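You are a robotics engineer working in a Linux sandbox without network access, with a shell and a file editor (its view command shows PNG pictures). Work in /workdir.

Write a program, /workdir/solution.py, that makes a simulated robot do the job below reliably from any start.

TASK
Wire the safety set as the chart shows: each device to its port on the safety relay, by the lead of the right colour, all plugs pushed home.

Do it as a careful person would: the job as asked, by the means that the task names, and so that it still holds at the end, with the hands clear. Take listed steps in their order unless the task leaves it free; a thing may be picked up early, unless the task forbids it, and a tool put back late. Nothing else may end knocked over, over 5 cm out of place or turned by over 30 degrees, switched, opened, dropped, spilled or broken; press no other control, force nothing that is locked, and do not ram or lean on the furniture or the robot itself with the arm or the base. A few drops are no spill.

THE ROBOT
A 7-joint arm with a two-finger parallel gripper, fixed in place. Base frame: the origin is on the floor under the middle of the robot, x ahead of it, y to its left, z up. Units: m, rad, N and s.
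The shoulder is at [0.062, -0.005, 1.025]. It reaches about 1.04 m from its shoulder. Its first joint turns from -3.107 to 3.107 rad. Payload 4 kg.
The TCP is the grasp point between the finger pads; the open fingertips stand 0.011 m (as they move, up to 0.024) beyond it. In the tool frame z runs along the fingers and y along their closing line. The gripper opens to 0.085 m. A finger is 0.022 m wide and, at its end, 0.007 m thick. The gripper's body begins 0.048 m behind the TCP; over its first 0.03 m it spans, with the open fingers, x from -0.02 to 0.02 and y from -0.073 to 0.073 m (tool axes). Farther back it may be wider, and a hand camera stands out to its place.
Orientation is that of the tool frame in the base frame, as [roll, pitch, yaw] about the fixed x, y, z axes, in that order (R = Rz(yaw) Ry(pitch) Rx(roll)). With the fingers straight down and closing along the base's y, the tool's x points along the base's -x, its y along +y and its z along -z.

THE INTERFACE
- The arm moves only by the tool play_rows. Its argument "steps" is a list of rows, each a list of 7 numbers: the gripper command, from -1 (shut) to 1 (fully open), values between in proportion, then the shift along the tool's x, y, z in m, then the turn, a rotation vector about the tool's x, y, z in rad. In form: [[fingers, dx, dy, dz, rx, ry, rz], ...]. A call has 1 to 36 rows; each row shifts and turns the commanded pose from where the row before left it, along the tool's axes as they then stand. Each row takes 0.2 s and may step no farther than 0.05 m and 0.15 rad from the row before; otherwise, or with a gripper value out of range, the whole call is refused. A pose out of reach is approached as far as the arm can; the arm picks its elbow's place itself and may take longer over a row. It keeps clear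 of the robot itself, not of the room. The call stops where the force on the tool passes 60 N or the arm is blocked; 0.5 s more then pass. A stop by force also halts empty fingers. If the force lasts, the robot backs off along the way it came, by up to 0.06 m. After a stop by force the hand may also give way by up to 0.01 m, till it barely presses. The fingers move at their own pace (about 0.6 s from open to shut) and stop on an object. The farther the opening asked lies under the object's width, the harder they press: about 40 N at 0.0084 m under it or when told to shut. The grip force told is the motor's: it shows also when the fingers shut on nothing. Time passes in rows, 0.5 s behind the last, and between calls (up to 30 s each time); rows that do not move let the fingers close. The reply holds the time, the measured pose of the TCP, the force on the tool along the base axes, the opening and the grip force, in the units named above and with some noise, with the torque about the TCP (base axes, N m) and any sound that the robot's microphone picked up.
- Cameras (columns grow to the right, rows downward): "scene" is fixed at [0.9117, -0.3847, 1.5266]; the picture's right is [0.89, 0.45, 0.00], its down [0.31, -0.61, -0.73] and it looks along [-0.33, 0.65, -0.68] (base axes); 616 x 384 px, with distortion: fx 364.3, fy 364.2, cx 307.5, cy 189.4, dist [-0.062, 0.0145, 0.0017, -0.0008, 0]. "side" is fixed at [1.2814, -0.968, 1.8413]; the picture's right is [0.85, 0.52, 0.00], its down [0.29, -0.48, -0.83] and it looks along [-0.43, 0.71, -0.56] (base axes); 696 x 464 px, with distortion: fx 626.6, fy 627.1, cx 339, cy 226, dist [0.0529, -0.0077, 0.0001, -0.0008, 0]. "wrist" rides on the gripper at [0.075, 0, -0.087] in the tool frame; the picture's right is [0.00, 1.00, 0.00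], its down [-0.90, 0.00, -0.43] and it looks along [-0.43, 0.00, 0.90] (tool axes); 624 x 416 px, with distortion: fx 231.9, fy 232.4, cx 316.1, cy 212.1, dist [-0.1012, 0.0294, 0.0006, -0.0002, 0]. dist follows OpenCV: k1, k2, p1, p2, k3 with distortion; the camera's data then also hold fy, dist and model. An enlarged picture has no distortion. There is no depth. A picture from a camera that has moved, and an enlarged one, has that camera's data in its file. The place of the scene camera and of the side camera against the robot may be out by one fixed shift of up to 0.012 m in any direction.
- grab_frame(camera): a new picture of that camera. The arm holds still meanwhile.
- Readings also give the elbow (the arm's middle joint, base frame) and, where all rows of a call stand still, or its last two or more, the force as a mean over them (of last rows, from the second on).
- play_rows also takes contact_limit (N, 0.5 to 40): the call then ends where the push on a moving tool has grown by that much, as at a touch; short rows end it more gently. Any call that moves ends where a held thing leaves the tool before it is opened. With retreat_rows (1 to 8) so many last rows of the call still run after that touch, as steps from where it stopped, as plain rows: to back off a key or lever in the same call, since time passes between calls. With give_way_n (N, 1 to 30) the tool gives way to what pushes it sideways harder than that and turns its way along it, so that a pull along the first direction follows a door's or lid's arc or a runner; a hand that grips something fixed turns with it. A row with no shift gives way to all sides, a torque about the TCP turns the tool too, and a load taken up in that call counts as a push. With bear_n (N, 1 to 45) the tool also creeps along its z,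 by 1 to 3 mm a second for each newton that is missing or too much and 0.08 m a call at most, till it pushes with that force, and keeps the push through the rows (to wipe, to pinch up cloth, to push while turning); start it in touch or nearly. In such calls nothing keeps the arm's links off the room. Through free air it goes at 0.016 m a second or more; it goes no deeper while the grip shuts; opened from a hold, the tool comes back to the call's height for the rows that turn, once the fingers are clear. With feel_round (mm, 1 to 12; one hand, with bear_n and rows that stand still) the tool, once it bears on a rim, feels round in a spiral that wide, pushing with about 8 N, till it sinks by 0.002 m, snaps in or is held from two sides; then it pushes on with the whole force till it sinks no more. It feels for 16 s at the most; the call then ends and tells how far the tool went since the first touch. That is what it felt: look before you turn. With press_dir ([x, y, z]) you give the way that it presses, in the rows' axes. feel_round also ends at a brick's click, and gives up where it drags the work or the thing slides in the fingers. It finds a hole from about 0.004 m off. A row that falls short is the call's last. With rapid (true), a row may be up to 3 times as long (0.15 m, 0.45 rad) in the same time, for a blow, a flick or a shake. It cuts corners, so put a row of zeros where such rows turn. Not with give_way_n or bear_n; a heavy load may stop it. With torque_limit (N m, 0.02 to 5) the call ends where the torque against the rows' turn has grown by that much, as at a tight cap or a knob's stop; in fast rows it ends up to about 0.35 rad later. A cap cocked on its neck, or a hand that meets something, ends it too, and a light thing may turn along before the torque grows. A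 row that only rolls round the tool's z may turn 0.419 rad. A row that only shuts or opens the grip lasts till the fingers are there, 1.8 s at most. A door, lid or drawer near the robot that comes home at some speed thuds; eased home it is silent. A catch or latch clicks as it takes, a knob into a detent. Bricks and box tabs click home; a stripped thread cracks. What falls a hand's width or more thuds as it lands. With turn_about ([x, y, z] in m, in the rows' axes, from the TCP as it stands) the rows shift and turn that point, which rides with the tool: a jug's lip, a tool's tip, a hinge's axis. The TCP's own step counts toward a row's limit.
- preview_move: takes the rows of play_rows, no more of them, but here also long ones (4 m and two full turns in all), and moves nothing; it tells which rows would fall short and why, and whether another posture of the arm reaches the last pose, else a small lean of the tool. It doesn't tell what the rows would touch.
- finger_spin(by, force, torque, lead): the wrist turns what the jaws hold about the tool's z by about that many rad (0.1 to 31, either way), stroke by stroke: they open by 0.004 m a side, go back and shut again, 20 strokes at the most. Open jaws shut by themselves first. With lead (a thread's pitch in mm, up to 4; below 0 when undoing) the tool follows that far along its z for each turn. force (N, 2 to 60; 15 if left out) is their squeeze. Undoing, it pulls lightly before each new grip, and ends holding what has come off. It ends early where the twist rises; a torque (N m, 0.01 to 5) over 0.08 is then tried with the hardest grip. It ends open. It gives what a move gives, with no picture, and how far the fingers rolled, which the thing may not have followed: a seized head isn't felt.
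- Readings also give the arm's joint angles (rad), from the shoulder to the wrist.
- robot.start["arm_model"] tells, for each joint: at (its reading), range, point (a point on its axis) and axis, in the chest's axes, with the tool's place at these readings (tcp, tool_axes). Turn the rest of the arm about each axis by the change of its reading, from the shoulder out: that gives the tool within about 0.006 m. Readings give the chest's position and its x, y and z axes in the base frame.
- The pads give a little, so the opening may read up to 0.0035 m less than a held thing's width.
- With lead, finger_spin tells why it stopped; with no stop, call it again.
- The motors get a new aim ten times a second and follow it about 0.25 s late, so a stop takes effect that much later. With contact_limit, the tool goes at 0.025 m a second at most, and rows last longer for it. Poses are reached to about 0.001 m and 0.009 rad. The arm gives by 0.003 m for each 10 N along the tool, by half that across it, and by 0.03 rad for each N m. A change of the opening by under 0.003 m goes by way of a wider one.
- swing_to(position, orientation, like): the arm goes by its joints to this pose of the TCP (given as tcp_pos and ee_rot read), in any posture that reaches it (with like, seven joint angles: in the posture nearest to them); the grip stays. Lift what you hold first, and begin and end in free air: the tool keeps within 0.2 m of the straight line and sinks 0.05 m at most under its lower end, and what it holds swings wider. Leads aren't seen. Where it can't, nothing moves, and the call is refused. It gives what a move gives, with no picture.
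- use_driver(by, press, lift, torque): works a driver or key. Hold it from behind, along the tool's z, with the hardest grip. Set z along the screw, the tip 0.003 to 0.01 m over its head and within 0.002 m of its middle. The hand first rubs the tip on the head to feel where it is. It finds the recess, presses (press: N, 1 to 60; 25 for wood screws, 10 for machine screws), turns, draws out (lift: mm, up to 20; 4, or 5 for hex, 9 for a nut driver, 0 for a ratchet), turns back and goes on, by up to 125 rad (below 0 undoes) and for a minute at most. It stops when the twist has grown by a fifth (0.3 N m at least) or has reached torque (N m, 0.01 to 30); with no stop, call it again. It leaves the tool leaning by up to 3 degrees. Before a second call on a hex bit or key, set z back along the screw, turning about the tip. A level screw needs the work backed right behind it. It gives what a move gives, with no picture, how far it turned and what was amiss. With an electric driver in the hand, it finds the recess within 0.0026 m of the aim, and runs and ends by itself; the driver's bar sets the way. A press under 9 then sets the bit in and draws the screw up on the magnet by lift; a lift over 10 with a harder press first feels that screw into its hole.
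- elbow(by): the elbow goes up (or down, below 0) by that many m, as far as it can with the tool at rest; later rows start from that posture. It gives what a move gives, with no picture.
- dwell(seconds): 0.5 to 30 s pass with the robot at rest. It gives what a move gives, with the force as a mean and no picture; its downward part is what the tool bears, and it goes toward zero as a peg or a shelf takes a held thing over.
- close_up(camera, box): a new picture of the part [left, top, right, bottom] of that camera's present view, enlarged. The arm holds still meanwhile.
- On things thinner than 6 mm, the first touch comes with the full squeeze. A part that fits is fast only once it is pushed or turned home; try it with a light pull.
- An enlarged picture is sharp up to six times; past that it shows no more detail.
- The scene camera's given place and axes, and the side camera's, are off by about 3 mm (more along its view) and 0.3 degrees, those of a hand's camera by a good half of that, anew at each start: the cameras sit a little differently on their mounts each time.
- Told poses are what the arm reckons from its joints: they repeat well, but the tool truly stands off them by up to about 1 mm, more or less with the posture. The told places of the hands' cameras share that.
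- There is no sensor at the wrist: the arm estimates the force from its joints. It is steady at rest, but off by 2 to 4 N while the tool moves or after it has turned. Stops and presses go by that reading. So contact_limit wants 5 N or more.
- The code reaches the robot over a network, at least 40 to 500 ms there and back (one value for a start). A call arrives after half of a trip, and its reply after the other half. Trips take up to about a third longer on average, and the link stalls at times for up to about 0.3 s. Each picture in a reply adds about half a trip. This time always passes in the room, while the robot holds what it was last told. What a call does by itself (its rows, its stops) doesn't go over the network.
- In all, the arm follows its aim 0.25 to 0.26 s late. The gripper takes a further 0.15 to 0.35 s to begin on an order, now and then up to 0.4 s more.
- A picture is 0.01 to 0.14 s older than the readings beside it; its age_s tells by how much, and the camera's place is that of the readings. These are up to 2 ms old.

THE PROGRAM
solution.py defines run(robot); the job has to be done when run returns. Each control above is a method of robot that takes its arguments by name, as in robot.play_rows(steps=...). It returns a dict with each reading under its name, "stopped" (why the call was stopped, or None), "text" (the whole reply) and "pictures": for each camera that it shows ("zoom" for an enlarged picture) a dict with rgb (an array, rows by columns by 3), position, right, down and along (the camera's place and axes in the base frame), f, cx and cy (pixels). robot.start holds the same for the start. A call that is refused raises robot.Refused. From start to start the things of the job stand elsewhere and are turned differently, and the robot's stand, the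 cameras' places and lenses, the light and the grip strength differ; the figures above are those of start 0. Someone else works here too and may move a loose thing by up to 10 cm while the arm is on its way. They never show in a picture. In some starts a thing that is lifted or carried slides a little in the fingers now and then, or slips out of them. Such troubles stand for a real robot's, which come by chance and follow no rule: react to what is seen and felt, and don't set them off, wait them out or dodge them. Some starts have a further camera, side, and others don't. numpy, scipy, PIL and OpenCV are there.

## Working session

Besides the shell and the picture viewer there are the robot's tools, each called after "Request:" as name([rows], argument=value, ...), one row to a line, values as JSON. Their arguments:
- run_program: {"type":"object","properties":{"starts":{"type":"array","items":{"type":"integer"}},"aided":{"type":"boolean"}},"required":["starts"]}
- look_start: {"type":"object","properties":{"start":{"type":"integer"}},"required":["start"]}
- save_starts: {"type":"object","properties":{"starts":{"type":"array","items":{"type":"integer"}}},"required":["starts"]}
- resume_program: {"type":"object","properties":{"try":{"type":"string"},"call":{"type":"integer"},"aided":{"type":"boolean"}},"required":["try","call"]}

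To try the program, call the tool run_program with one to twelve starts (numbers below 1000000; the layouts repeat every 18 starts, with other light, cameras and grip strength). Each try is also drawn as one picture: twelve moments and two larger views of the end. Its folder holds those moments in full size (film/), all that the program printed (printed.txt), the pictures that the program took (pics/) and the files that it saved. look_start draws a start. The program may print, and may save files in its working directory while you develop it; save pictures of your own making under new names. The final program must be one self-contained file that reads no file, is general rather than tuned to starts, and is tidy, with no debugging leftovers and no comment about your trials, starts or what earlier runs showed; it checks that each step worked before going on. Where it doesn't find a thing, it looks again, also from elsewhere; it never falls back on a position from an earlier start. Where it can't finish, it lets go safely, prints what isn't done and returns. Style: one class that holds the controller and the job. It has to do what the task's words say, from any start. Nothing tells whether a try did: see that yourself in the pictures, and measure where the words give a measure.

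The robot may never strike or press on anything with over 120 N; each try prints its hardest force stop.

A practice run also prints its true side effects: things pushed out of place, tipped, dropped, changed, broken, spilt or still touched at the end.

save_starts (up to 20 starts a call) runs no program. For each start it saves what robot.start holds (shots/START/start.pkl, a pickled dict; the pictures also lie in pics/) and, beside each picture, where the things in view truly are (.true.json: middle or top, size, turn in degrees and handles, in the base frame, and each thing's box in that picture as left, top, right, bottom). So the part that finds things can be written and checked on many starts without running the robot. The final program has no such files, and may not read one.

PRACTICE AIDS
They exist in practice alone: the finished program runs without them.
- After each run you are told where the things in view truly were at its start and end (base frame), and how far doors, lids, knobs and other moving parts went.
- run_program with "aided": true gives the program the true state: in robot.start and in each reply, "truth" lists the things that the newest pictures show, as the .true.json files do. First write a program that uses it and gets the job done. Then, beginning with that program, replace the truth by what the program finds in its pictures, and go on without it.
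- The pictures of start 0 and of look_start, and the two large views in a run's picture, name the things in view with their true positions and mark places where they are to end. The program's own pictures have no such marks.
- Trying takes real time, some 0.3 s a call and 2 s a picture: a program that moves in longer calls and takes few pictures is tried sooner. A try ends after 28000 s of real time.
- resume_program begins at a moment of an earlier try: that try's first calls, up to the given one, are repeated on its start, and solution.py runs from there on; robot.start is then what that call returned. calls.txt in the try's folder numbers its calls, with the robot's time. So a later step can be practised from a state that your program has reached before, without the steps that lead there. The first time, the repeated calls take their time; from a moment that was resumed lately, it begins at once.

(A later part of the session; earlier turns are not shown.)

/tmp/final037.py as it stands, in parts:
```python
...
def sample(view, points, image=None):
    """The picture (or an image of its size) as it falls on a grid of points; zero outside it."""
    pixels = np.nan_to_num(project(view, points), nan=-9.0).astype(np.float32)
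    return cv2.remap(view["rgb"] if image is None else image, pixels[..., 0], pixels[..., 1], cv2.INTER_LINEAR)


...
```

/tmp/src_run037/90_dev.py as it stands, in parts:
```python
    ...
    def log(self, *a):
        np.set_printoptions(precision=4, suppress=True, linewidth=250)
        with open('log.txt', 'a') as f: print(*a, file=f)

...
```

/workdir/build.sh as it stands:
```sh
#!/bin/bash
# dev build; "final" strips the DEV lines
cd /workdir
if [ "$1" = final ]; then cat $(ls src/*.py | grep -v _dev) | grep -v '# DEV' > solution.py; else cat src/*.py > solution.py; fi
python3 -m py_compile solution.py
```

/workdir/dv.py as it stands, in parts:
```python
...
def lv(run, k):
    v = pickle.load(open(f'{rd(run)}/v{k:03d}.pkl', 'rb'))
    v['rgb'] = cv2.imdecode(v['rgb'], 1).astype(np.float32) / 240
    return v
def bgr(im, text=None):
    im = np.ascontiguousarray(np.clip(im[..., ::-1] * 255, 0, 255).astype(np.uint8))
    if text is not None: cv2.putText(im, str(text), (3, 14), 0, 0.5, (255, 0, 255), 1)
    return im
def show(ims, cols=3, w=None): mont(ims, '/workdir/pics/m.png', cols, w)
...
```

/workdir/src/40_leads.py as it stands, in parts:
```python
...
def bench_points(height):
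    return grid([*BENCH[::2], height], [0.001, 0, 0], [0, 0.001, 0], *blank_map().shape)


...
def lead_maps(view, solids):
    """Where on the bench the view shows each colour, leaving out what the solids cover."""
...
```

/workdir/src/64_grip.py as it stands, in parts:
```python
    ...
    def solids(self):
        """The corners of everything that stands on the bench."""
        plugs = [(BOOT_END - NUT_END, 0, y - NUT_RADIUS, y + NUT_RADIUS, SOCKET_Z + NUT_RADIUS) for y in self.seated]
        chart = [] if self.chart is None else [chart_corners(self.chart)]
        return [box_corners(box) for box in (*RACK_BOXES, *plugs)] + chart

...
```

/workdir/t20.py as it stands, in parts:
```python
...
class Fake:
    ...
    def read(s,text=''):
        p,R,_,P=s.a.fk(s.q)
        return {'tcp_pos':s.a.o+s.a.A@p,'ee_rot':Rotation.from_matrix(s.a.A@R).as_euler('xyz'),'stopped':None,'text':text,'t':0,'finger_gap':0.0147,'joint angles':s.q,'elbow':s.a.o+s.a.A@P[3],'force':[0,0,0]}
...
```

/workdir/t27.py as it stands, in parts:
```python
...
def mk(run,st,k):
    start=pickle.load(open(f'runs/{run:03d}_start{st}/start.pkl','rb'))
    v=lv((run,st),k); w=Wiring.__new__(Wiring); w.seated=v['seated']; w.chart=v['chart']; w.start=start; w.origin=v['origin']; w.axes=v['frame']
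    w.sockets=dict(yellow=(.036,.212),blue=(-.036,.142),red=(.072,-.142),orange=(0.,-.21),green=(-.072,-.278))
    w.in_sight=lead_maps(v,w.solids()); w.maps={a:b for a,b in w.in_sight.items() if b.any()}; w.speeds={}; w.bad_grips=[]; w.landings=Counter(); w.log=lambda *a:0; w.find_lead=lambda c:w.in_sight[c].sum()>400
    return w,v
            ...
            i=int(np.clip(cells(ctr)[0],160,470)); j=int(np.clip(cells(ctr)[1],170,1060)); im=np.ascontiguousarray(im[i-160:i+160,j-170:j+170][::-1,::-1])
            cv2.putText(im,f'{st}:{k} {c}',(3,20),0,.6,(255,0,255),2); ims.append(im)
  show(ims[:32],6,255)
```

```bash
cd /workdir; W=400 ./L 38 447 | sed -n 6,14p; echo; W=380 ./L 38 465 | sed -n 2,30p; for s in 429 483; do echo; W=380 ./L 38 $s | grep -A3 -m1 "yellow: pick"; done; grep -n -A22 -m1 "^park" runs/038_start447/log.txt | cut -c1-150
```

```text
307 red: NOGRIP pull(-0.142) !!324  heard: pop first(-0.1 -0.142 1.0 0.45) h-0.9 push-0.5
365 red: pick(-0.03,0.05,0.7 o22 t0.2 c-1.0) #66 second(0.072) h0.1 push-0.1 push-0.8
415 blue: pick(0.22,0.26,-1.3 o22 c1.0) #75 first(-0.1 -0.036 1.0 0.0) h-1. push-0.8
470 blue: pick(-0.10,0.22,1.3 c-0.6) #82 second(0.142) h1. push-0.7
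512 yellow: pick(0.07,-0.37,5.5 t0.1 cable-0.192 lie-4.5) park([-0.14 0.23] 1.57 1.48) slide#91yellow:[0.0038,0.0088]
556 yellow: pick(-0.18,0.50,0.3 o38 t0.1 cable0.14 c0.0) !!564  heard: thud, thud follow 92 564.0 [3.8 8.8] None
578 yellow: NOGRIP
619 green: pick(0.00,-0.47,-0.3 t0.2 c-1.0) #111 first(-0.1 -0.072 -1.0 0.0) h-2. push-0.2
676 green: pick(-0.03,-0.28,-0.8 o22 t0.4 c0.7) #118 second(-0.278) h0.1 push2.7(no snap) push1.6(no snap) h-0.8 push-0.3

97 orange: pick(-0.12,0.12,1.7 c-0.0) #27 first(-0.1 -0.21 1.0 0.04) h0.5 push-1.2
172 orange: NOGRIP pull(-0.21) !!192  heard: pop first(-0.1 -0.21 1.0 0.49) h-0.4 push-0.3
236 orange: pick(-0.09,0.11,1.2 c-1.0) #44 second(0.0) h0.7 push-0.9
289 red: pick(0.14,0.29,-0.2 t0.1 c1.0) #53 first(-0.1 -0.142 1.0 0.0) h1. push-0.0
356 red: pick(-0.16,-0.04,0.5 cable0.149 c-1.0) ~~ ~2.3 ~7.3 aside [-0.0844 -0.0822]
447 red: pick(-0.10,-0.10,1.3 cable0.069 c0.7) ~7.3 ~14.9 h12.5 ~14.9 h22.1 ~14.9 h18.3 ~15.2 h22.1 ~14.9 h18.9 ~14.9 h18.6 ~14.9 h12.1 ~14.9 h10. ~14.9 h17.1 second(0.072) h17.5 push-1.3
554 blue: pick(0.02,0.42,5.7 cable0.064 c0.9) ~~ ~2.6 ~2.3 park([-0.14 0.44] 0.0 2.22) slide#89blue:[0.0014,-0.0005]
644 blue: pick(-0.04,0.39,3.5 o38 cable0.069 c0.4) follow 90 658.4 [ 1.4 -0.5] (([ 0.062, 0.028, 0. , -0.021]), 0.038, (0.0)) follow 91 660.7 [ 5.7 -3. ] (([ 0.033, -0.001, 0. , -0.083]), 0.038, (0.0)) follow 92 663.1 [ 2.5 -1.7] (([ 0.002, 0. , 0. , -0.036]), 0.038, (0.0)) !!668  out of reach, approached as far as the arm can: row 2 (row 2: joint 4 at its end (1 is at park([-0
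707 blue: pick(0.03,0.34,0.1 c1.0) #99 first(-0.1 -0.036 1.0 0.0) h0.9 push-1.0
768 blue: pick(-0.23,0.12,-2.3 c1.0) #106 second(0.142) h0.8 push-0.6
834 yellow: pick(0.07,-0.36,4.9 t0.1 cable-0.192 lie-4.0) park([-0.14 0.2 ] 1.57 1.51)
892 yellow: pick(-0.01,0.29,-0.1 t0.2 c-0.6) #120 first(-0.1 0.036 1.0 0.62) h0.5 park([-0.14 0.32] 0.0 3.51) regrip TOUCH h-11.8 ~15.5 h-14.3 ~15.5 h-12.6 ~15.5 h-10.7 ~15.8 h-9.5 ~15.5 h-7.8 ~15.5 h-7.2 ~15.5 h-4.
1025 green: pick(0.00,-0.47,-0.3 t0.1 c-1.0) #136 fit0.8
1051 green: pick(0.00,-0.47,-0.3 t0.2 c-1.0) #143 first(-0.1 -0.072 -1.0 0.0) h0.3 push-0.7
1118 green: pick(-0.03,-0.25,-0.7 o22 t0.2 c0.9) #150 second(-0.278) h0.3 push-1.0
1163 yellow: pick(-0.14,0.32,2.7 c-1.0) #157 first(-0.1 0.212 -1.0 1.0) h1.2 push-0.8
1221 yellow: pick(-0.10,-0.04,5.1 o24 t0.2 cable0.069 c1.0) ~~ ~2.6 ~2.6 aside [-0.0978 0.0703]
1278 yellow: NOGRIP pull(0.212) !!1301  heard: pop first(-0.1 0.036 1.0 1.45) h-1.1 push-0.5
1334 yellow: pick(-0.12,0.18,0.7 c-1.0) #169 second(0.212) h0.1 push-0.7 END 1398.6 [] {'orange': (1), 'red': (1), 'blue': (2), 'yellow': (4)

488 yellow: pick(0.09,-0.37,-2.6 t-0.4 cable-0.192 lie3.8) park([-0.14 0.29] 1.37 1.52) slide#84yellow:[0.009,0.005]
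552 yellow: pick(-0.02,0.47,0.1 o38 cable0.145 c1.0) follow 85 560.6 [9. 5.] (([-0.001, -0.02 , 0. , -0.01 ]), 0.038, (0.0)) follow 86 562.6 [8.5 2.5] (([-0.001, 0. , 0. , -0.324]), 0.038, (0.0)) follow 87 564.9 [4.8 1.7] (([ 0.004, 0.002, 0. , -0.109]), 0.038, (0.0)) ~~ ~2.2 ~14.8 h17.2 ~14.8 h11.9 ~14.8 h7.5 ~14.8 h11.4 first(-0.1 0.036 1.0 0.0) h11.3 push-0.7
660 yellow: pick(-0.11,0.21,0.2 c-1.0) #98 second(0.212) h-0.1 push-0.4
700 green: pick(0.00,-0.47,-0.3 t0.2 c-1.0) #105 fit0.68 first(-0.1 -0.072 -1.0 0.0) h-1.3 push0.3 push-0.3

415 yellow: pick(0.07,-0.36,4.9 t0.1 cable-0.192 lie-4.0) park([-0.14 0.2 ] 1.57 1.51) slide#80yellow:[0.0029,0.0124]
460 yellow: pick(-0.17,0.50,0.4 o38 t0.3 cable0.14 c0.6) follow 81 467.7 [ 2.9 12.4] (([0.017, 0.013, 0. , 0.875]), 0.038, (0.3)) follow 82 470.6 [12.1 3.8] (([ 0.065, -0.005, 0. , 0.012]), 0.038, (0.3)) follow 83 473.2 [10.4 -3.5] (([ 0.024, -0.02 , 0. , 0.022]), 0.038, (0.3)) follow 84 474.8 [-4.4 -6.2] (([-0.037, -0.014, 0. , -0.017]), 0.038, (0.3)) follow 85 476.5 [-5.9 -5.
558 yellow: pick(-0.14,0.45,2.8 c-0.0) not there 92 [-0.1098 0.4302 0.0078 -0.7716 0. ]
592 green: pick(0.00,-0.47,-0.3 t0.2 c-1.0) #99 fit0.77 first(-0.1 -0.072 -1.0 0.0) h-1.2 push-0.8
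285:park 534.1 yellow [-0.14  0.23] 1.57 1.48
286-  . 89 542.7 [-0.1386  0.437   0.2017] err [ 1.4 -1.  -2.1] ang [-0.181  0.006 -0.005] F [-0.8  1.2  0.5] gap 0.0029 J [ 1.2  0.8 -0.8  1.2 -2.5 -
287-  . 89 547.4 [-0.1407  0.2301  0.0502] err [-0.7  0.1  0.2] ang [-0.182 -0.002 -0.001] F [-0.6  1.6  0.8] gap 0.0029 J [ 0.7  0.8 -0.8  1.8 -2.4 -
288-  . 89 549.4 [-0.1403  0.2305  0.0294] err [ 0.4  0.4 -0.6] ang [-0.182 -0.002 -0.001] F [ 0.6 -1.8  0.1] gap 0.0029 J [ 0.7  0.9 -0.7  1.8 -2.3 -
289-  . 89 551.1 [-0.1402  0.2304  0.0295] err [ 0.1 -0.1  0.1] ang [-0.182 -0.002 -0.001] F [ 0.6 -1.6 -0.1] gap 0.0275 J [ 0.7  0.9 -0.7  1.8 -2.3 -
290-  . 89 552.5 [-0.1401  0.2301  0.0801] err [ 0.1 -0.3  0.6] ang [-0.182 -0.002 -0.001] F [ 0.4 -1.5 -0.5] gap 0.0275 J [ 0.7  0.8 -0.8  1.8 -2.4 -
291-  . 89 554.3 [-0.1402  0.2286  0.3101] err [-0.1 -1.5  0.1] ang [-0.182 -0.003  0.001] F [ 0.6 -1.5 -0.6] gap 0.0275 J [ 0.6  0.5 -1.   1.4 -2.7 -
292-  . 89 556.2 [-0.1277  0.338   0.3088] err [-0.1  0.5 -1.2] ang [ 0.598 -0.002 -0.003] F [ 1.6 -0.8 -0.6] gap 0.0275 J [ 0.9  0.7 -1.1  1.1 -2.5 -
293-watch 91 557.8 [-0.14  0.33] ['yellow'] {'yellow': array([0.0038, 0.0088])}
294-STEP 557.8 yellow 
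295-grip 557.8 yellow True
296-pick 557.8 yellow [-0.1803  0.4956  0.0021  0.2543] 0.038 0.1 0.0 0.0 0.14 0.001 3.142 0.0
297-  . 91 561.1 [-0.1826  0.4954  0.3108] err [-0.   0.4  0.8] ang [0.256 0.095 0.025] F [-0.1 -0.8 -0.8] gap 0.0376 J [ 1.3  0.8 -0.9  0.9 -2.5 -1.6
298-  . 91 564.0 [-0.1823  0.4946  0.0663] err [ 0.2 -0.5  1.2] ang [0.258 0.095 0.026] F [-0.3 -1.6 -0.3] gap 0.0376 J [ 1.3  1.  -0.8  1.4 -2.3 -1.1
299-  follow 92 564.0 [3.8 8.8] None
300-  . 92 565.7 [-0.1822  0.4938  0.1163] err [ 0.1 -0.8 -0. ] ang [0.256 0.095 0.025] F [ 0.6 -1.6  0. ] gap 0.0376 J [ 1.3  0.9 -0.9  1.3 -2.3 -1.1
301-  . 92 568.0 [-0.1829  0.494   0.3085] err [-0.7  0.1 -1.5] ang [0.258 0.095 0.026] F [ 0.3  0.1 -0.5] gap 0.0376 J [ 1.3  0.8 -0.9  1.  -2.5 -1.6
302-  . 92 570.5 [-0.1738  0.4682  0.3114] err [0.  0.3 1.4] ang [ 0.829 -0.     0.002] F [-0.1  0.   0.3] gap 0.0376 J [ 1.2  0.8 -1.1  0.9 -2.4 -1.7
303-watch 94 572.2 [-0.18  0.46] [] 
304-  . 94 578.3 [-0.09   -0.4474  0.3099] err [ 1.7 -0.  -0.1] ang [-0.812  0.078 -0.08 ] F [ 1.  -1.4 -0.8] gap 0.0376 J [-0.1  1.  -0.8  0.3 -2.5 -
305-watch 96 579.9 [-0.07 -0.47] ['green'] 
306-STEP 579.9 yellow 
307-  . 96 585.8 [-0.1657  0.3875  0.3119] err [-0.1  0.5  1.9] ang [ 0.717 -0.001  0.001] F [-0.7 -0.6 -0.6] gap 0.0376 J [ 1.   0.7 -1.1  1.1 -2.5 -
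```

```bash
cd /workdir && cat > t43.py <<'E'
from t27 import *
import re
ims=[]
for d in sorted(glob.glob('runs/03[568]_start*')):
    run,st=int(d[5:8]),int(d.split('start')[1])
    if st%18!=15: continue
    L=open(d+'/log.txt').read().splitlines()
    n=[i for i,l in enumerate(L) if l.startswith('park') and 'yellow' in l][0]
    k=None
    for x in L[n:]:
        if x.startswith('watch') and 'yellow' in x: k=int(x.split()[1]); print(run,st,L[n],'|',x); break
    w,v=mk(run,st,k); im=bgr(sample(v,bench_points(0.006))); m=lead_maps(lv((run,st),k-1),w.solids())['yellow']; im[(m>0)&(w.in_sight['yellow']==0)]=(255,120,0)
    im=np.ascontiguousarray(im[0:360,790:1240][::-1,::-1]); cv2.putText(im,f'{st}:{k}',(3,25),0,.8,(255,0,255),2); ims.append(im)
show(ims,5,280)
E
python3 t43.py
```

```text
35 285 park 529.0 yellow [-0.14  0.23] 1.57 1.48 | watch 82 568.5 [-0.14  0.33] ['yellow'] 
35 303 park 641.0 yellow [-0.14  0.23] 1.57 1.48 | watch 101 674.7 [-0.14  0.33] ['yellow'] {'yellow': array([ 0.0041, -0.0059])}
35 321 park 557.5 yellow [-0.14  0.23] 1.57 1.48 | watch 81 596.8 [-0.14  0.33] ['yellow'] {'yellow': array([ 0.0015, -0.0037])}
36 339 park 450.6 yellow [-0.14  0.23] 1.57 1.5 | watch 80 475.7 [-0.14  0.33] ['yellow'] 
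36 357 park 540.1 yellow [-0.14  0.2 ] 1.57 1.51 | watch 85 566.4 [-0.14  0.3 ] ['yellow'] {'yellow': array([0.0038, 0.0062])}
36 375 park 603.9 yellow [-0.14  0.23] 1.57 1.48 | watch 98 629.4 [-0.14  0.33] ['yellow'] {'yellow': array([0.0014, 0.0005])}
38 429 park 512.7 yellow [-0.14  0.29] 1.37 1.52 | watch 84 554.3 [-0.12  0.39] ['yellow'] {'yellow': array([0.009, 0.005])}
38 447 park 534.1 yellow [-0.14  0.23] 1.57 1.48 | watch 91 557.8 [-0.14  0.33] ['yellow'] {'yellow': array([0.0038, 0.0088])}
38 465 park 859.3 yellow [-0.14  0.2 ] 1.57 1.51 | watch 115 885.2 [-0.14  0.3 ] ['yellow'] 
38 483 park 437.2 yellow [-0.14  0.2 ] 1.57 1.51 | watch 80 461.9 [-0.14  0.3 ] ['yellow'] {'yellow': array([0.0029, 0.0124])}
```

View /workdir/pics/m.png

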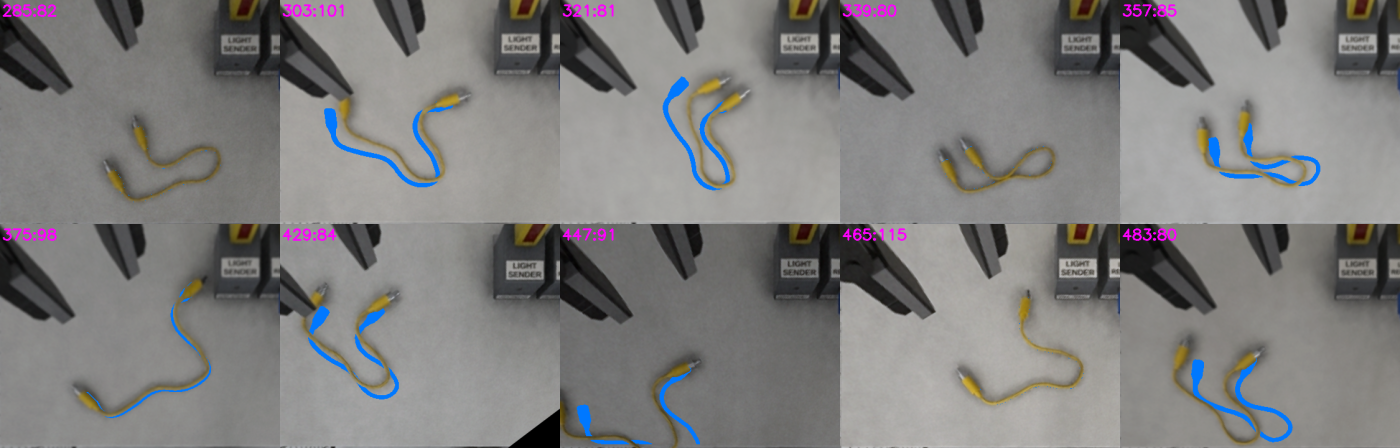

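```bash
cd /workdir && cat mkexp.py; grep -n -E " 53[0-9]\.[0-9] s| 52[0-9]\.[0-9] s| 54[0-9]\.[0-9] s" runs/038_start447/calls.txt; cat e10.py | head -30; for s in 429 465 483; do grep -m1 "^park.*yellow" runs/038_start$s/log.txt; done
```

```text
# python3 mkexp.py RUN START CALL exp.py : builds solution.py that resumes at that call with the saved state
import sys, pickle, base64, subprocess, os, re, numpy as np, zlib
subprocess.run('./build.sh')
run, start, call, exp = int(sys.argv[1]), int(sys.argv[2]), int(sys.argv[3]), sys.argv[4]
d = 'runs/%03d_start%d' % (run, start)
t = [float(l.split()[1]) for l in open(d + '/calls.txt') if l.split()[0] == str(call)][0]
if os.path.exists(d + '/states.pkl'):
    f = open(d + '/states.pkl', 'rb'); S = []
    try:
        while True: S.append(pickle.load(f))
    except EOFError: pass
    state = min(S, key=lambda s: abs(s[0] - t))[1]
    st = pickle.load(open(d + '/start.pkl', 'rb'))
else:
    st = pickle.load(open(f'shots/{start}/start.pkl', 'rb'))
    v = pickle.load(open(d + '/v020.pkl', 'rb')); L = open(d + '/log.txt').read()
    nums = lambda s: np.array(s.split(), float)
    state = dict(origin=v['origin'], axes=v['frame'], mount_error=nums(re.findall(r'mount \[([^]]*)\]', L)[-1]) / 1000,
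                 chart=nums(re.findall(r'chart \[[^]]*\] \S+ \[([^]]*)\]', L)[-1]), opening=0.0)
state['dumps'] = 0
st = {k: v for k, v in st.items() if k != 'truth'}
blob = base64.b64encode(zlib.compress(pickle.dumps((st, state)))).decode()
s = open('solution.py').read()
s += f'''

def run(robot):
    import pickle, base64, zlib
    st, state = pickle.loads(zlib.decompress(base64.b64decode("{blob}")))
    class R: start = st
    w = Wiring(R)
    w.robot, w.reading = robot, robot.start
    w.__dict__.update(state); w.hold = Hold(*w.hold)
    try: experiment(w)
    except KeyboardInterrupt: print('dev limit')

''' + open(exp).read()
open('solution.py', 'w').write(s)
print('resume at', t)
283:283 520.9 s play_rows
284:284 523.0 s play_rows
285:285 523.1 s close_up
286:286 524.7 s play_rows
287:287 526.2 s play_rows
288:288 528.8 s play_rows
289:289 534.1 s play_rows
290:290 542.7 s play_rows
291:291 547.4 s play_rows
292:292 549.4 s play_rows
def experiment(w):
    def snap(n, dt=0.5):
        for _ in range(n):
            r = w.robot.grab_frame(camera='scene'); w.view(r['pictures']['scene'], 'scene')
            T = r.get('truth') or []
            T = T['things'] if isinstance(T, dict) else T
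            w.log('T', w.dumps, *[t['name'] + ' %.3f,%.3f,%.3f' % tuple(((np.array(t['centre']) - w.origin) @ w.axes)) for t in T if t['name'].startswith('red')])
            w.look()
    snap(2)
    w.slide([0, 0, 0.03 - w.tool()[0][2]], step=0.005, contact_limit=8)
    snap(2)
    w.set_fingers(PLUG_OPENING)
    snap(2)
    w.slide([0, 0, 0.05], step=0.02)
    snap(2)
    w.slide([0, 0, 0.23])
    for _ in range(6):
        snap(1)
        w.reading = w.robot.dwell(seconds=1.0); w.log('t', w.reading['t'])
park 512.7 yellow [-0.14  0.29] 1.37 1.52
park 859.3 yellow [-0.14  0.2 ] 1.57 1.51
park 437.2 yellow [-0.14  0.2 ] 1.57 1.51
```

```bash
cd /workdir && ls src && wc -l src/*.py && cat build.sh
```

```text
00_head.py
05_dev.py
10_geom.py
20_rack.py
30_chart.py
40_leads.py
60_class.py
62_find.py
64_grip.py
66_wire.py
90_dev.py
95_job.py
   88 src/00_head.py
    8 src/05_dev.py
   95 src/10_geom.py
   60 src/20_rack.py
   85 src/30_chart.py
  343 src/40_leads.py
  216 src/60_class.py
   98 src/62_find.py
  295 src/64_grip.py
  271 src/66_wire.py
   33 src/90_dev.py
   26 src/95_job.py
 1618 total
#!/bin/bash
# dev build; "final" strips the DEV lines
cd /workdir
if [ "$1" = final ]; then cat $(ls src/*.py | grep -v _dev) | grep -v '# DEV' > solution.py; else cat src/*.py > solution.py; fi
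python3 -m py_compile solution.py
```

```bash
cd /workdir && grep -n "def " src/*.py | head -220
```

```text
src/05_dev.py:1:def self_log(*a):
src/10_geom.py:3:def turn_z(angle):
src/10_geom.py:7:def heading(yaw, pitch=0.0):
src/10_geom.py:12:def tool_axes(yaw, swing_x=0.0, swing_y=0.0):
src/10_geom.py:17:def wrap(angle):
src/10_geom.py:21:def box_corners(box):
src/10_geom.py:26:def project(view, points):
src/10_geom.py:39:def rays(view, pixels):
src/10_geom.py:49:def on_plane(view, pixels, point, normal=UP):
src/10_geom.py:54:def sample(view, points, image=None):
src/10_geom.py:60:def grid(origin, down, right, rows, columns):
src/10_geom.py:66:def disc(radius):
src/10_geom.py:72:def white_balance(rgb):
src/10_geom.py:81:def colour_mask(rgb, colour, saturation=0.4):
src/10_geom.py:87:def tint(rgb, colour):
src/20_rack.py:3:def relay_outline(view, top_z):
src/20_rack.py:20:def find_socket(view, y, reach=0.012):
src/20_rack.py:32:    def mean(image, zone):
src/20_rack.py:35:    def spread(zone):
src/20_rack.py:46:def fit_rack(sightings, height_known):
src/20_rack.py:51:    def misses(p):
src/30_chart.py:3:def on_chart(pose, across, up):
src/30_chart.py:11:def chart_corners(pose):
src/30_chart.py:19:def chart_patch(view, pose, left, right, low, high, step=0.0005):
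src/30_chart.py:24:def find_chart(view, near=None):
src/30_chart.py:33:    def fit(poses, images):
src/30_chart.py:48:def likeness(print_patch, label_patch, scales):
src/30_chart.py:58:def pair_off(scores):
src/30_chart.py:65:def read_chart(view, pose, face_views):
src/30_chart.py:67:    def rack_patch(y, corner, down, height, half_width, step=0.0002):
src/40_leads.py:3:def cells(points):
src/40_leads.py:7:def blank_map():
src/40_leads.py:11:def bench_points(height):
src/40_leads.py:15:def map_at(bench_map, points):
src/40_leads.py:21:def overhang(points, margin):
src/40_leads.py:26:def fill(bench_map, points, value=1):
src/40_leads.py:31:def around(place, yaw, along, across):
src/40_leads.py:38:def lead_maps(view, solids):
src/40_leads.py:57:def find_plugs(lead_map):
src/40_leads.py:84:def find_cable(lead_map):
src/40_leads.py:99:def follow_cable(lead_map, place, yaw):
src/40_leads.py:114:def to_other_plug(trail):
src/40_leads.py:118:def loose_trail(lead_map, plugs):
src/40_leads.py:124:def tethered_trail(lead_map, y):
src/40_leads.py:131:def plug_edges(pose, eye):
src/40_leads.py:151:def fit_plug(view, colour, guess, spread, held=False):
src/40_leads.py:173:        def misses(p):
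src/40_leads.py:183:def plug_standout(view, colour, y):
src/40_leads.py:197:def height_map(solids, margin):
src/40_leads.py:206:def hand_points(opening):
src/40_leads.py:217:def clutter_map(lead_maps):
src/40_leads.py:228:def bare_width(own, others, part):
src/40_leads.py:237:def middle_of(lead_map):
src/40_leads.py:241:def moved(lead_map, shift):
src/40_leads.py:245:def foreseen(lead_map, speed):
src/40_leads.py:251:def differ(before, after):
src/40_leads.py:256:def cropped(lead_map, place, reach):
src/40_leads.py:262:def shift_between(before, after):
src/40_leads.py:268:def nearness_map(lead_maps):
src/40_leads.py:276:def curl_at(part, middle):
src/40_leads.py:281:def plug_grips(plugs, own, others):
src/40_leads.py:291:def shallow_grips(plugs):
src/40_leads.py:297:def cable_holds(trail, own, others, widest):
src/40_leads.py:311:def leads_to_socket(part, y):
src/40_leads.py:317:def reeling_grips(holds, middle):
src/40_leads.py:326:def nearby_grips(holds, grip):
src/40_leads.py:335:def carrying_grips(holds, middle, plugs):
src/60_class.py:4:    def __init__(self, robot):
src/60_class.py:26:    def tool(self):
src/60_class.py:31:    def shoulder(self):
src/60_class.py:35:    def distance(self, place):
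src/60_class.py:39:    def shift_frame(self, shift, turn=0.0):
src/60_class.py:43:    def view(self, picture, camera):
src/60_class.py:56:    def look(self, camera="wrist"):
src/60_class.py:59:    def look_closely(self, points):
src/60_class.py:73:    def bearing(self, position):
src/60_class.py:77:    def middle_yaw(self, position):
src/60_class.py:81:    def pose(self, position, yaw, tilt=0.0):
src/60_class.py:86:    def present_pose(self):
src/60_class.py:92:    def reaches(self, pose, roll=ROLL_RANGE + 0.15):
src/60_class.py:106:    def leaned(self, pose):
src/60_class.py:119:    def send(self, rows, **options):
src/60_class.py:128:    def play(self, poses, still=1, **options):
src/60_class.py:142:    def go(self, *targets, step=0.04, gently=False, **options):
src/60_class.py:157:    def slide(self, shift, **options):
src/60_class.py:160:    def elbow_swing(self):
src/60_class.py:169:    def set_elbow(self):
src/60_class.py:177:    def rise(self):
src/60_class.py:185:    def travel(self, target):
src/60_class.py:192:    def set_fingers(self, opening):
src/60_class.py:196:    def arm_pose(self, joints):
src/60_class.py:206:    def flip_wrist(self, bearing):
src/62_find.py:3:    def find_rack(self):
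src/62_find.py:21:    def frame_from_relay(self, outline):
src/62_find.py:36:    def frame_from_sockets(self, outlooks, height_known):
src/62_find.py:56:    def look_at_face(self, y, yaw=0.0, tilt=0.42):
src/62_find.py:61:    def feel_bench(self):
src/62_find.py:76:    def calibrate(self):
src/62_find.py:85:    def find_wiring(self):
src/64_grip.py:3:    def solids(self):
src/64_grip.py:9:    def filled(self, colour):
src/64_grip.py:12:    def loose_leads(self):
src/64_grip.py:16:    def ends(self, colour):
src/64_grip.py:20:    def is_home(self, y):
src/64_grip.py:23:    def place(self, colour):
src/64_grip.py:27:    def note(self, colour, corners):
src/64_grip.py:32:    def nearness(self, colour, leads=HUES):
src/64_grip.py:36:    def neighbours(self, colour):
src/64_grip.py:41:    def look_over(self, spot):
src/64_grip.py:52:    def survey(self, spot):
src/64_grip.py:62:    def watch(self, spot):
src/64_grip.py:76:    def sliding_lead(self):
src/64_grip.py:88:    def find_lead(self, colour):
src/64_grip.py:98:    def grip_pose(self, grip):
src/64_grip.py:107:    def fits(self, grip, heights):
src/64_grip.py:122:    def best_grip(self, options, margins):
src/64_grip.py:132:    def find_grip(self, colour):
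src/64_grip.py:156:    def over(self, grip, height=HOVER):
src/64_grip.py:159:    def sight_part(self, colour, grip):
src/64_grip.py:178:    def settle_on(self, colour, grip):
src/64_grip.py:187:    def pounce_on(self, colour, grip):
src/64_grip.py:212:    def pick(self, colour, grip):
src/64_grip.py:231:    def sight_held(self, colour):
src/64_grip.py:246:    def stroke(self, opening, length):
src/64_grip.py:255:    def reel_in(self, colour, opening):
src/64_grip.py:278:    def regrip(self, colour):
src/64_grip.py:290:    def holds_plug(self):
src/64_grip.py:293:    def holds_any(self):
src/66_wire.py:3:    def lift_clear(self):
src/66_wire.py:13:    def lay_out(self, finish, yaw, end=None):
src/66_wire.py:27:    def let_go(self):
src/66_wire.py:34:    def park(self, colour):
src/66_wire.py:63:    def lay_aside(self, colour):
src/66_wire.py:74:    def best_landing(self, colour, curl):
src/66_wire.py:93:    def plug_pose(self, place):
src/66_wire.py:98:    def aim(self, colour, y, dither):
src/66_wire.py:115:    def push(self, home):
src/66_wire.py:132:    def plug_in(self, colour, y):
src/66_wire.py:147:    def inspect(self, view, colour, y):
src/66_wire.py:158:    def pull_out(self, colour, y):
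src/66_wire.py:176:    def connect_first(self, colour):
src/66_wire.py:186:    def connect_second(self, colour):
src/66_wire.py:195:    def connect(self, colour):
src/66_wire.py:209:    def advance(self, colour):
src/66_wire.py:223:    def urge(self, colour):
src/66_wire.py:237:    def plugs_home(self, colour):
src/66_wire.py:240:    def unfinished(self):
src/66_wire.py:243:    def inspect_all(self):
src/66_wire.py:253:    def wire_up(self):
src/90_dev.py:3:    def dump(self, view, tag=''):
src/90_dev.py:10:    def trace(self, aim=None):
src/90_dev.py:23:    def log(self, *a):
src/90_dev.py:27:    def truth(self):
src/95_job.py:2:    def run(self):
src/95_job.py:25:def run(robot):
```

```bash
cd /workdir && cat src/00_head.py && sed -n 1,92p src/66_wire.py
```

```text
"""Wires the safety set as its chart shows.

The program finds the rack of devices, reads the chart, and then takes the leads one by one:
it grips a plug, lays the lead out in front of the rack, pushes the plug into its relay port or
its device, and then brings the other plug home. A lead that is sliding, or whose plugs can't be
gripped, is taken by its cable first. Each plug is looked at once it is in, and all again at the end.

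Most places are in the rack's frame: the origin is on the bench under the relay's middle port,
x points into the rack, y along it to the left and z up. Lengths are in metres.
"""
from collections import Counter, namedtuple
from itertools import product

import cv2
import numpy as np
from scipy import ndimage
from scipy.optimize import least_squares, linear_sum_assignment, minimize
from scipy.spatial.transform import Rotation

# The rack: sockets along its face, and its parts as boxes (x0, x1, y0, y1, top).
PORT_Y = (0.072, 0.036, 0.0, -0.036, -0.072)
DEVICE_Y = (0.212, 0.142, -0.142, -0.210, -0.278)
SOCKET_Z = 0.038
RELAY_LENGTH, RELAY_DEPTH, RACK_TOP = 0.200, 0.094, 0.058
RACK_BOXES = ((0.0, 0.094, -0.100, 0.100, 0.060), (0.0, 0.084, -0.308, 0.242, 0.060),
              (-0.006, 0.100, -0.316, 0.250, 0.004),
              (0.050, 0.080, 0.126, 0.158, 0.182), (0.050, 0.080, 0.196, 0.228, 0.182),
              (0.046, 0.080, -0.164, -0.120, 0.092), (0.040, 0.080, -0.230, -0.190, 0.122),
              (0.035, 0.084, -0.303, -0.253, 0.097))
BENCH = (-0.24, 0.39, -0.655, 0.585)
USUAL_BENCH_HEIGHT = 0.75
LANDING_X, LEAD_LENGTH, LAID_LENGTH, LEAD_DROP, ARCH_DEPTH = -0.10, 0.384, 0.32, 0.40, 0.16
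LAYING_PATH = ((0.0, 0.98), (0.10, 0.95), (0.25, 0.90), (0.42, 0.82), (0.75, 0.62), (0.92, 0.42))
SEARCH_SPOTS = ((0.0, 0.40), (0.0, -0.44), (-0.12, 0.0), (0.17, 0.22), (0.14, -0.26), (0.12, 0.0))

# The chart: a leaning board with a row for each device (name, coloured bar, port number).
CHART_LEAN, CHART_WIDTH, CHART_HEIGHT = np.radians(60), 0.42, 0.305
CHART_ROWS = (0.207, 0.163, 0.118, 0.074, 0.030)
CHART_NAME, CHART_BAR, CHART_NUMBER = (-0.205, -0.036), (-0.030, 0.118), (0.128, 0.179)

# A plug, measured forwards from the middle of its coloured body, and its cable.
PLUG_RADIUS, NUT_RADIUS, PIN_RADIUS, CABLE_RADIUS = 0.0075, 0.0080, 0.0039, 0.0021
PLUG_Z, BOOT_RADII = 0.0078, (0.0043, 0.00345)
BOOT_END, BODY_END, NUT_END, PIN_END = -0.0245, 0.0135, 0.0226, 0.0336

# The arm, and the hand as boxes in the tool frame (x0, x1, half width, whether it widens with the opening, z0, z1).
UPPER_ARM, FOREARM, TOOL_LENGTH = 0.4208, 0.3144, 0.3095
WRIST_REACH = (0.262, 0.729)
WRIST_BEND, UPPER_ARM_RISE, ELBOW_SWING = 1.93, 1.41, 0.75
ROLL_RANGE = 2.6
FINGERTIP, PAD_HALF_WIDTH, FINGER_THICKNESS = 0.024, 0.011, 0.007
HAND_BOXES = ((-0.011, 0.011, 0.007, True, -0.013, 0.024), (-0.007, 0.007, 0.0135, True, -0.020, 0.0175),
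              (-0.014, 0.014, 0.029, True, -0.040, -0.017), (-0.019, 0.019, 0.056, False, -0.050, -0.022),
              (-0.020, 0.020, 0.068, False, -0.100, -0.050), (-0.052, 0.040, 0.038, False, -0.130, -0.075),
              (0.040, 0.097, 0.046, False, -0.130, -0.084), (-0.048, 0.076, 0.048, False, -0.200, -0.130),
              (-0.048, 0.048, 0.048, False, -0.340, -0.200))

# Finger openings, the gaps read on nothing and on a plug's body, and heights of the TCP.
FULL_OPENING, CATCHING_OPENING, PLUG_OPENING, CABLE_OPENING, SOCKET_OPENING = 0.085, 0.038, 0.028, 0.022, 0.022
EMPTY_GAP, PLUG_GAPS = 0.0012, (0.0125, 0.018)
HOLD_DEPTH, HOVER, LOW_Z, SAFE_Z, HANG_Z = 0.017, 0.04, 0.095, 0.31, 0.45
PLUG_TILTS, PLUG_ROLLS = (0.0, 0.1, 0.2, 0.3, 0.4), (0.0, 0.12, -0.12, 0.19, -0.19, 0.26, -0.26)
FIRM_TILT, LEAST_PLUG_OPENING, OWN_WIDTH = 0.45, 0.020, 0.025
CABLE_TILTS, CABLE_SKEWS = np.linspace(-0.8, 0.8, 17), np.linspace(-0.5, 0.5, 5)
SWING_ROWS, STROKES, LONGEST_TAIL = 6, (0.025, 0.043), 0.15

# How far a plug may seem to stand out when it is home, and how far when it stays in its socket without having clicked.
HOME_OUT, LODGED_OUT = 0.0012, 0.0065

# Seconds from a look over the bench, and from a look from just above a lead, till the fingers are down.
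REACH_TIME, DROP_TIME = 11.0, 2.0
MOST_STEPS = 40

HUES = {"red": (340, 10), "orange": (10, 34), "yellow": (34, 70), "green": (95, 175), "blue": (195, 250)}
UP = np.array([0.0, 0.0, 1.0])

# A grip on a plug or a stretch of cable, with the fingers swung along it (tilt) and across it (roll).
# The fingertips stay above the bench by floor. The nearest plug is tail away along the cable, counted below zero
# where the grip only serves to carry the lead. The lead curls back on the left (1) or right (-1), and most of it
# lies at the angle lie from the part's heading; the plugs of a carried lead point off that line by the angle veer.
# Once taken, the grip holds the part at a depth beyond the TCP.
Grip = namedtuple("Grip", "part opening tilt roll floor tail curl lie veer", defaults=(0, 0, 0, 0, 0, np.pi, 0))
Hold = namedtuple("Hold", "depth tilt tail lie veer", defaults=(HOLD_DEPTH, 0, 0, np.pi, 0))

# A place on a cable, with the length along it to a plug, the direction towards that, and how far it bends on the way.
Step = namedtuple("Step", "length place yaw bend")


    # ------------------------------------------------------------ laying a lead out

    def lift_clear(self):
        """Lifts the held lead straight up till it hangs free, and carries it round the rack's end to the front."""
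        here = self.present_pose()
        x, y = here[:2] - max(0.0, self.distance(here) - 0.78) * heading(self.bearing(here))[:2]
        way = [here + [0, 0, max(0.0, SAFE_Z - here[2]), 0, 0, 0], np.array([max(x, -0.14), y, HANG_Z, *here[3:]])]
        if x > -0.05:
            y = y if x < -0.02 else max(y, 0.33) if y > 0 else min(y, -0.40)
            way += [np.array([x, y, HANG_Z, *here[3:]]), np.array([LANDING_X, y, HANG_Z, *here[3:]])]
        return self.go(*way, gently=True) and self.holds_any()

    def lay_out(self, finish, yaw, end=None):
        """Lets the hanging lead's end down and draws it towards yaw up to the finish, so that it trails and lies still.

        The fingers then go on to the pose end, or down to the bench.
        """
        self.set_elbow()
        drop = LEAD_DROP - abs(self.hold.tail)
        foot = self.pose([*finish[:2], 0.0], yaw + np.pi - self.hold.lie, self.hold.tilt)
        way = [foot + [*drop * (along - 1) * heading(yaw)[:2], drop * height, 0, 0, 0] for along, height in LAYING_PATH]
        above = np.array([*way[0][:2], HANG_Z, *way[0][3:]])
        in_front = np.array([min(above[0], LANDING_X), *above[1:]])
        return (self.go(in_front, above, way[0], step=0.045, gently=True, still=3)
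                and self.go(*way[1:], foot + [0, 0, 0.05, 0, 0, 0] if end is None else end, step=0.025, gently=True))

    def let_go(self):
        """Opens the fingers, on the bench if they hold something, and rises."""
        if self.holds_any():
            self.slide([0, 0, min(0.0, 0.03 - self.tool()[0][2])], step=0.005, contact_limit=8)
        self.set_fingers(PLUG_OPENING)
        self.slide([0, 0, 0.05], step=0.02)

    def park(self, colour):
        """Lays the held lead out where it has room to splay, to curl up and to slide on the way its plugs point."""
        if not self.lift_clear():
            return False
        self.hold = self.hold._replace(tilt=0.0)
        nearness, by_loose = self.nearness(colour), self.nearness(colour, self.loose_leads())
        crowded, heights = height_map(self.solids(), 0.025), height_map(self.solids(), 0.015)
        length, veer, options = LEAD_DROP - abs(self.hold.tail), self.hold.veer, []
        splay = length * (np.array([-0.5, 0.5]) - 0.2 * self.curls[colour] + 0.3 * np.sin(veer))
        yaws = np.linspace(-0.5, 0.5, 17) * np.pi
        for x, y, yaw in product(np.arange(-0.14, 0.05, 0.02), np.arange(-0.52, 0.47, 0.03), yaws):
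            strip = around([x, y], yaw, np.linspace(-0.01, length, 20), [-0.03, 0.0, 0.03])
            end = [x, y] + length * heading(yaw)[:2]
            if not map_at(crowded, [*strip, *np.linspace([LANDING_X, end[1]], end, 8)]).any():
                fan = around([x, y], yaw, np.linspace(-0.02, length + 0.02, 6), np.linspace(*splay, 5))
                run_out = around(end, yaw + veer, np.linspace(0, 0.2, 11), [0.0])
                cost = map_at(nearness, strip).max() + map_at(nearness, fan).mean()
                cost += 0.5 * map_at(by_loose, run_out).max() + 2 * np.mean(map_at(crowded, fan) > 0)
                cost += 20 * overhang(fan, 0.04) + 3 * overhang(run_out, 0.04)
                cost += self.distance(end) + self.distance(run_out[-1])
                cost += max(0.0, abs(wrap(yaw + veer - self.middle_yaw([*end, FINGERTIP]))) - 1.7)
                options.append((cost, np.array([x, y, PLUG_Z, yaw - self.hold.lie, 0.0]), yaw, strip))
        for cost, part, yaw, strip in sorted(options, key=lambda option: option[0]):
            if self.fits(Grip(part, PLUG_OPENING), heights):
                self.log('park', self.reading["t"], colour, part[:2], round(yaw, 2), round(cost, 2))  # DEV
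                self.note(colour, strip)
                return self.lay_out(part, yaw + np.pi)
        return False

    def lay_aside(self, colour):
        """Brings the held plug of a lead whose other end is in over a bare spot of the bench."""
        first, second = self.ends(colour)
        nearness, (x, y, _, *turn) = self.nearness(colour), self.present_pose()
        spots = [self.pose([BOOT_END - NUT_END, first, LOW_Z] + (length - self.hold.tail) * heading(yaw), yaw)
                 for length, yaw in product((0.28, 0.25, 0.22), np.sign(second - first) * np.linspace(1.7, 2.2, 8))]
        costs = [map_at(nearness, spot) + 3 * abs(spot[0] - LANDING_X) + 2 * (not self.reaches(spot)) for spot in spots]
        spot = spots[np.argmin(costs)]
        self.log('  aside', spot[:2])  # DEV
        return self.go(np.array([min(x, -0.05), y, LOW_Z, *turn]), spot, spot - [0, 0, 0.045, 0, 0, 0], step=0.015)

    def best_landing(self, colour, curl):
        """The way to start on a lead that leaves its free plug the most room: (cost, x, socket's y, side).

        Laid out to the side that it curls to, the lead rolls its free plug up to the rack; else off the bench's edge.
        A loose lead beside which it comes down may start to slide.
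        """
        nearness, by_loose, options = self.nearness(colour), self.nearness(colour, self.loose_leads()), []
        for first, second in (self.sockets[colour], self.sockets[colour][::-1]):
            side = np.sign(second - first)
            for x in LANDING_X + np.arange(-0.04, 0.011, 0.01):
                line = [[x, first + side * at] for at in LAID_LENGTH + np.arange(-0.03, 0.17, 0.01)]
                near = map_at(nearness, line)
                cost = 0.7 * near[:7].max() + 0.3 * near.max() + 0.7 * map_at(by_loose, line).max()
                cost += 3 * abs(x - LANDING_X) + 0.45 * self.landings[first] + max(0.0, -curl * side)
                options.append((cost, x, first, side))
        return min(options)

    # ------------------------------------------------------------ plugging in
```

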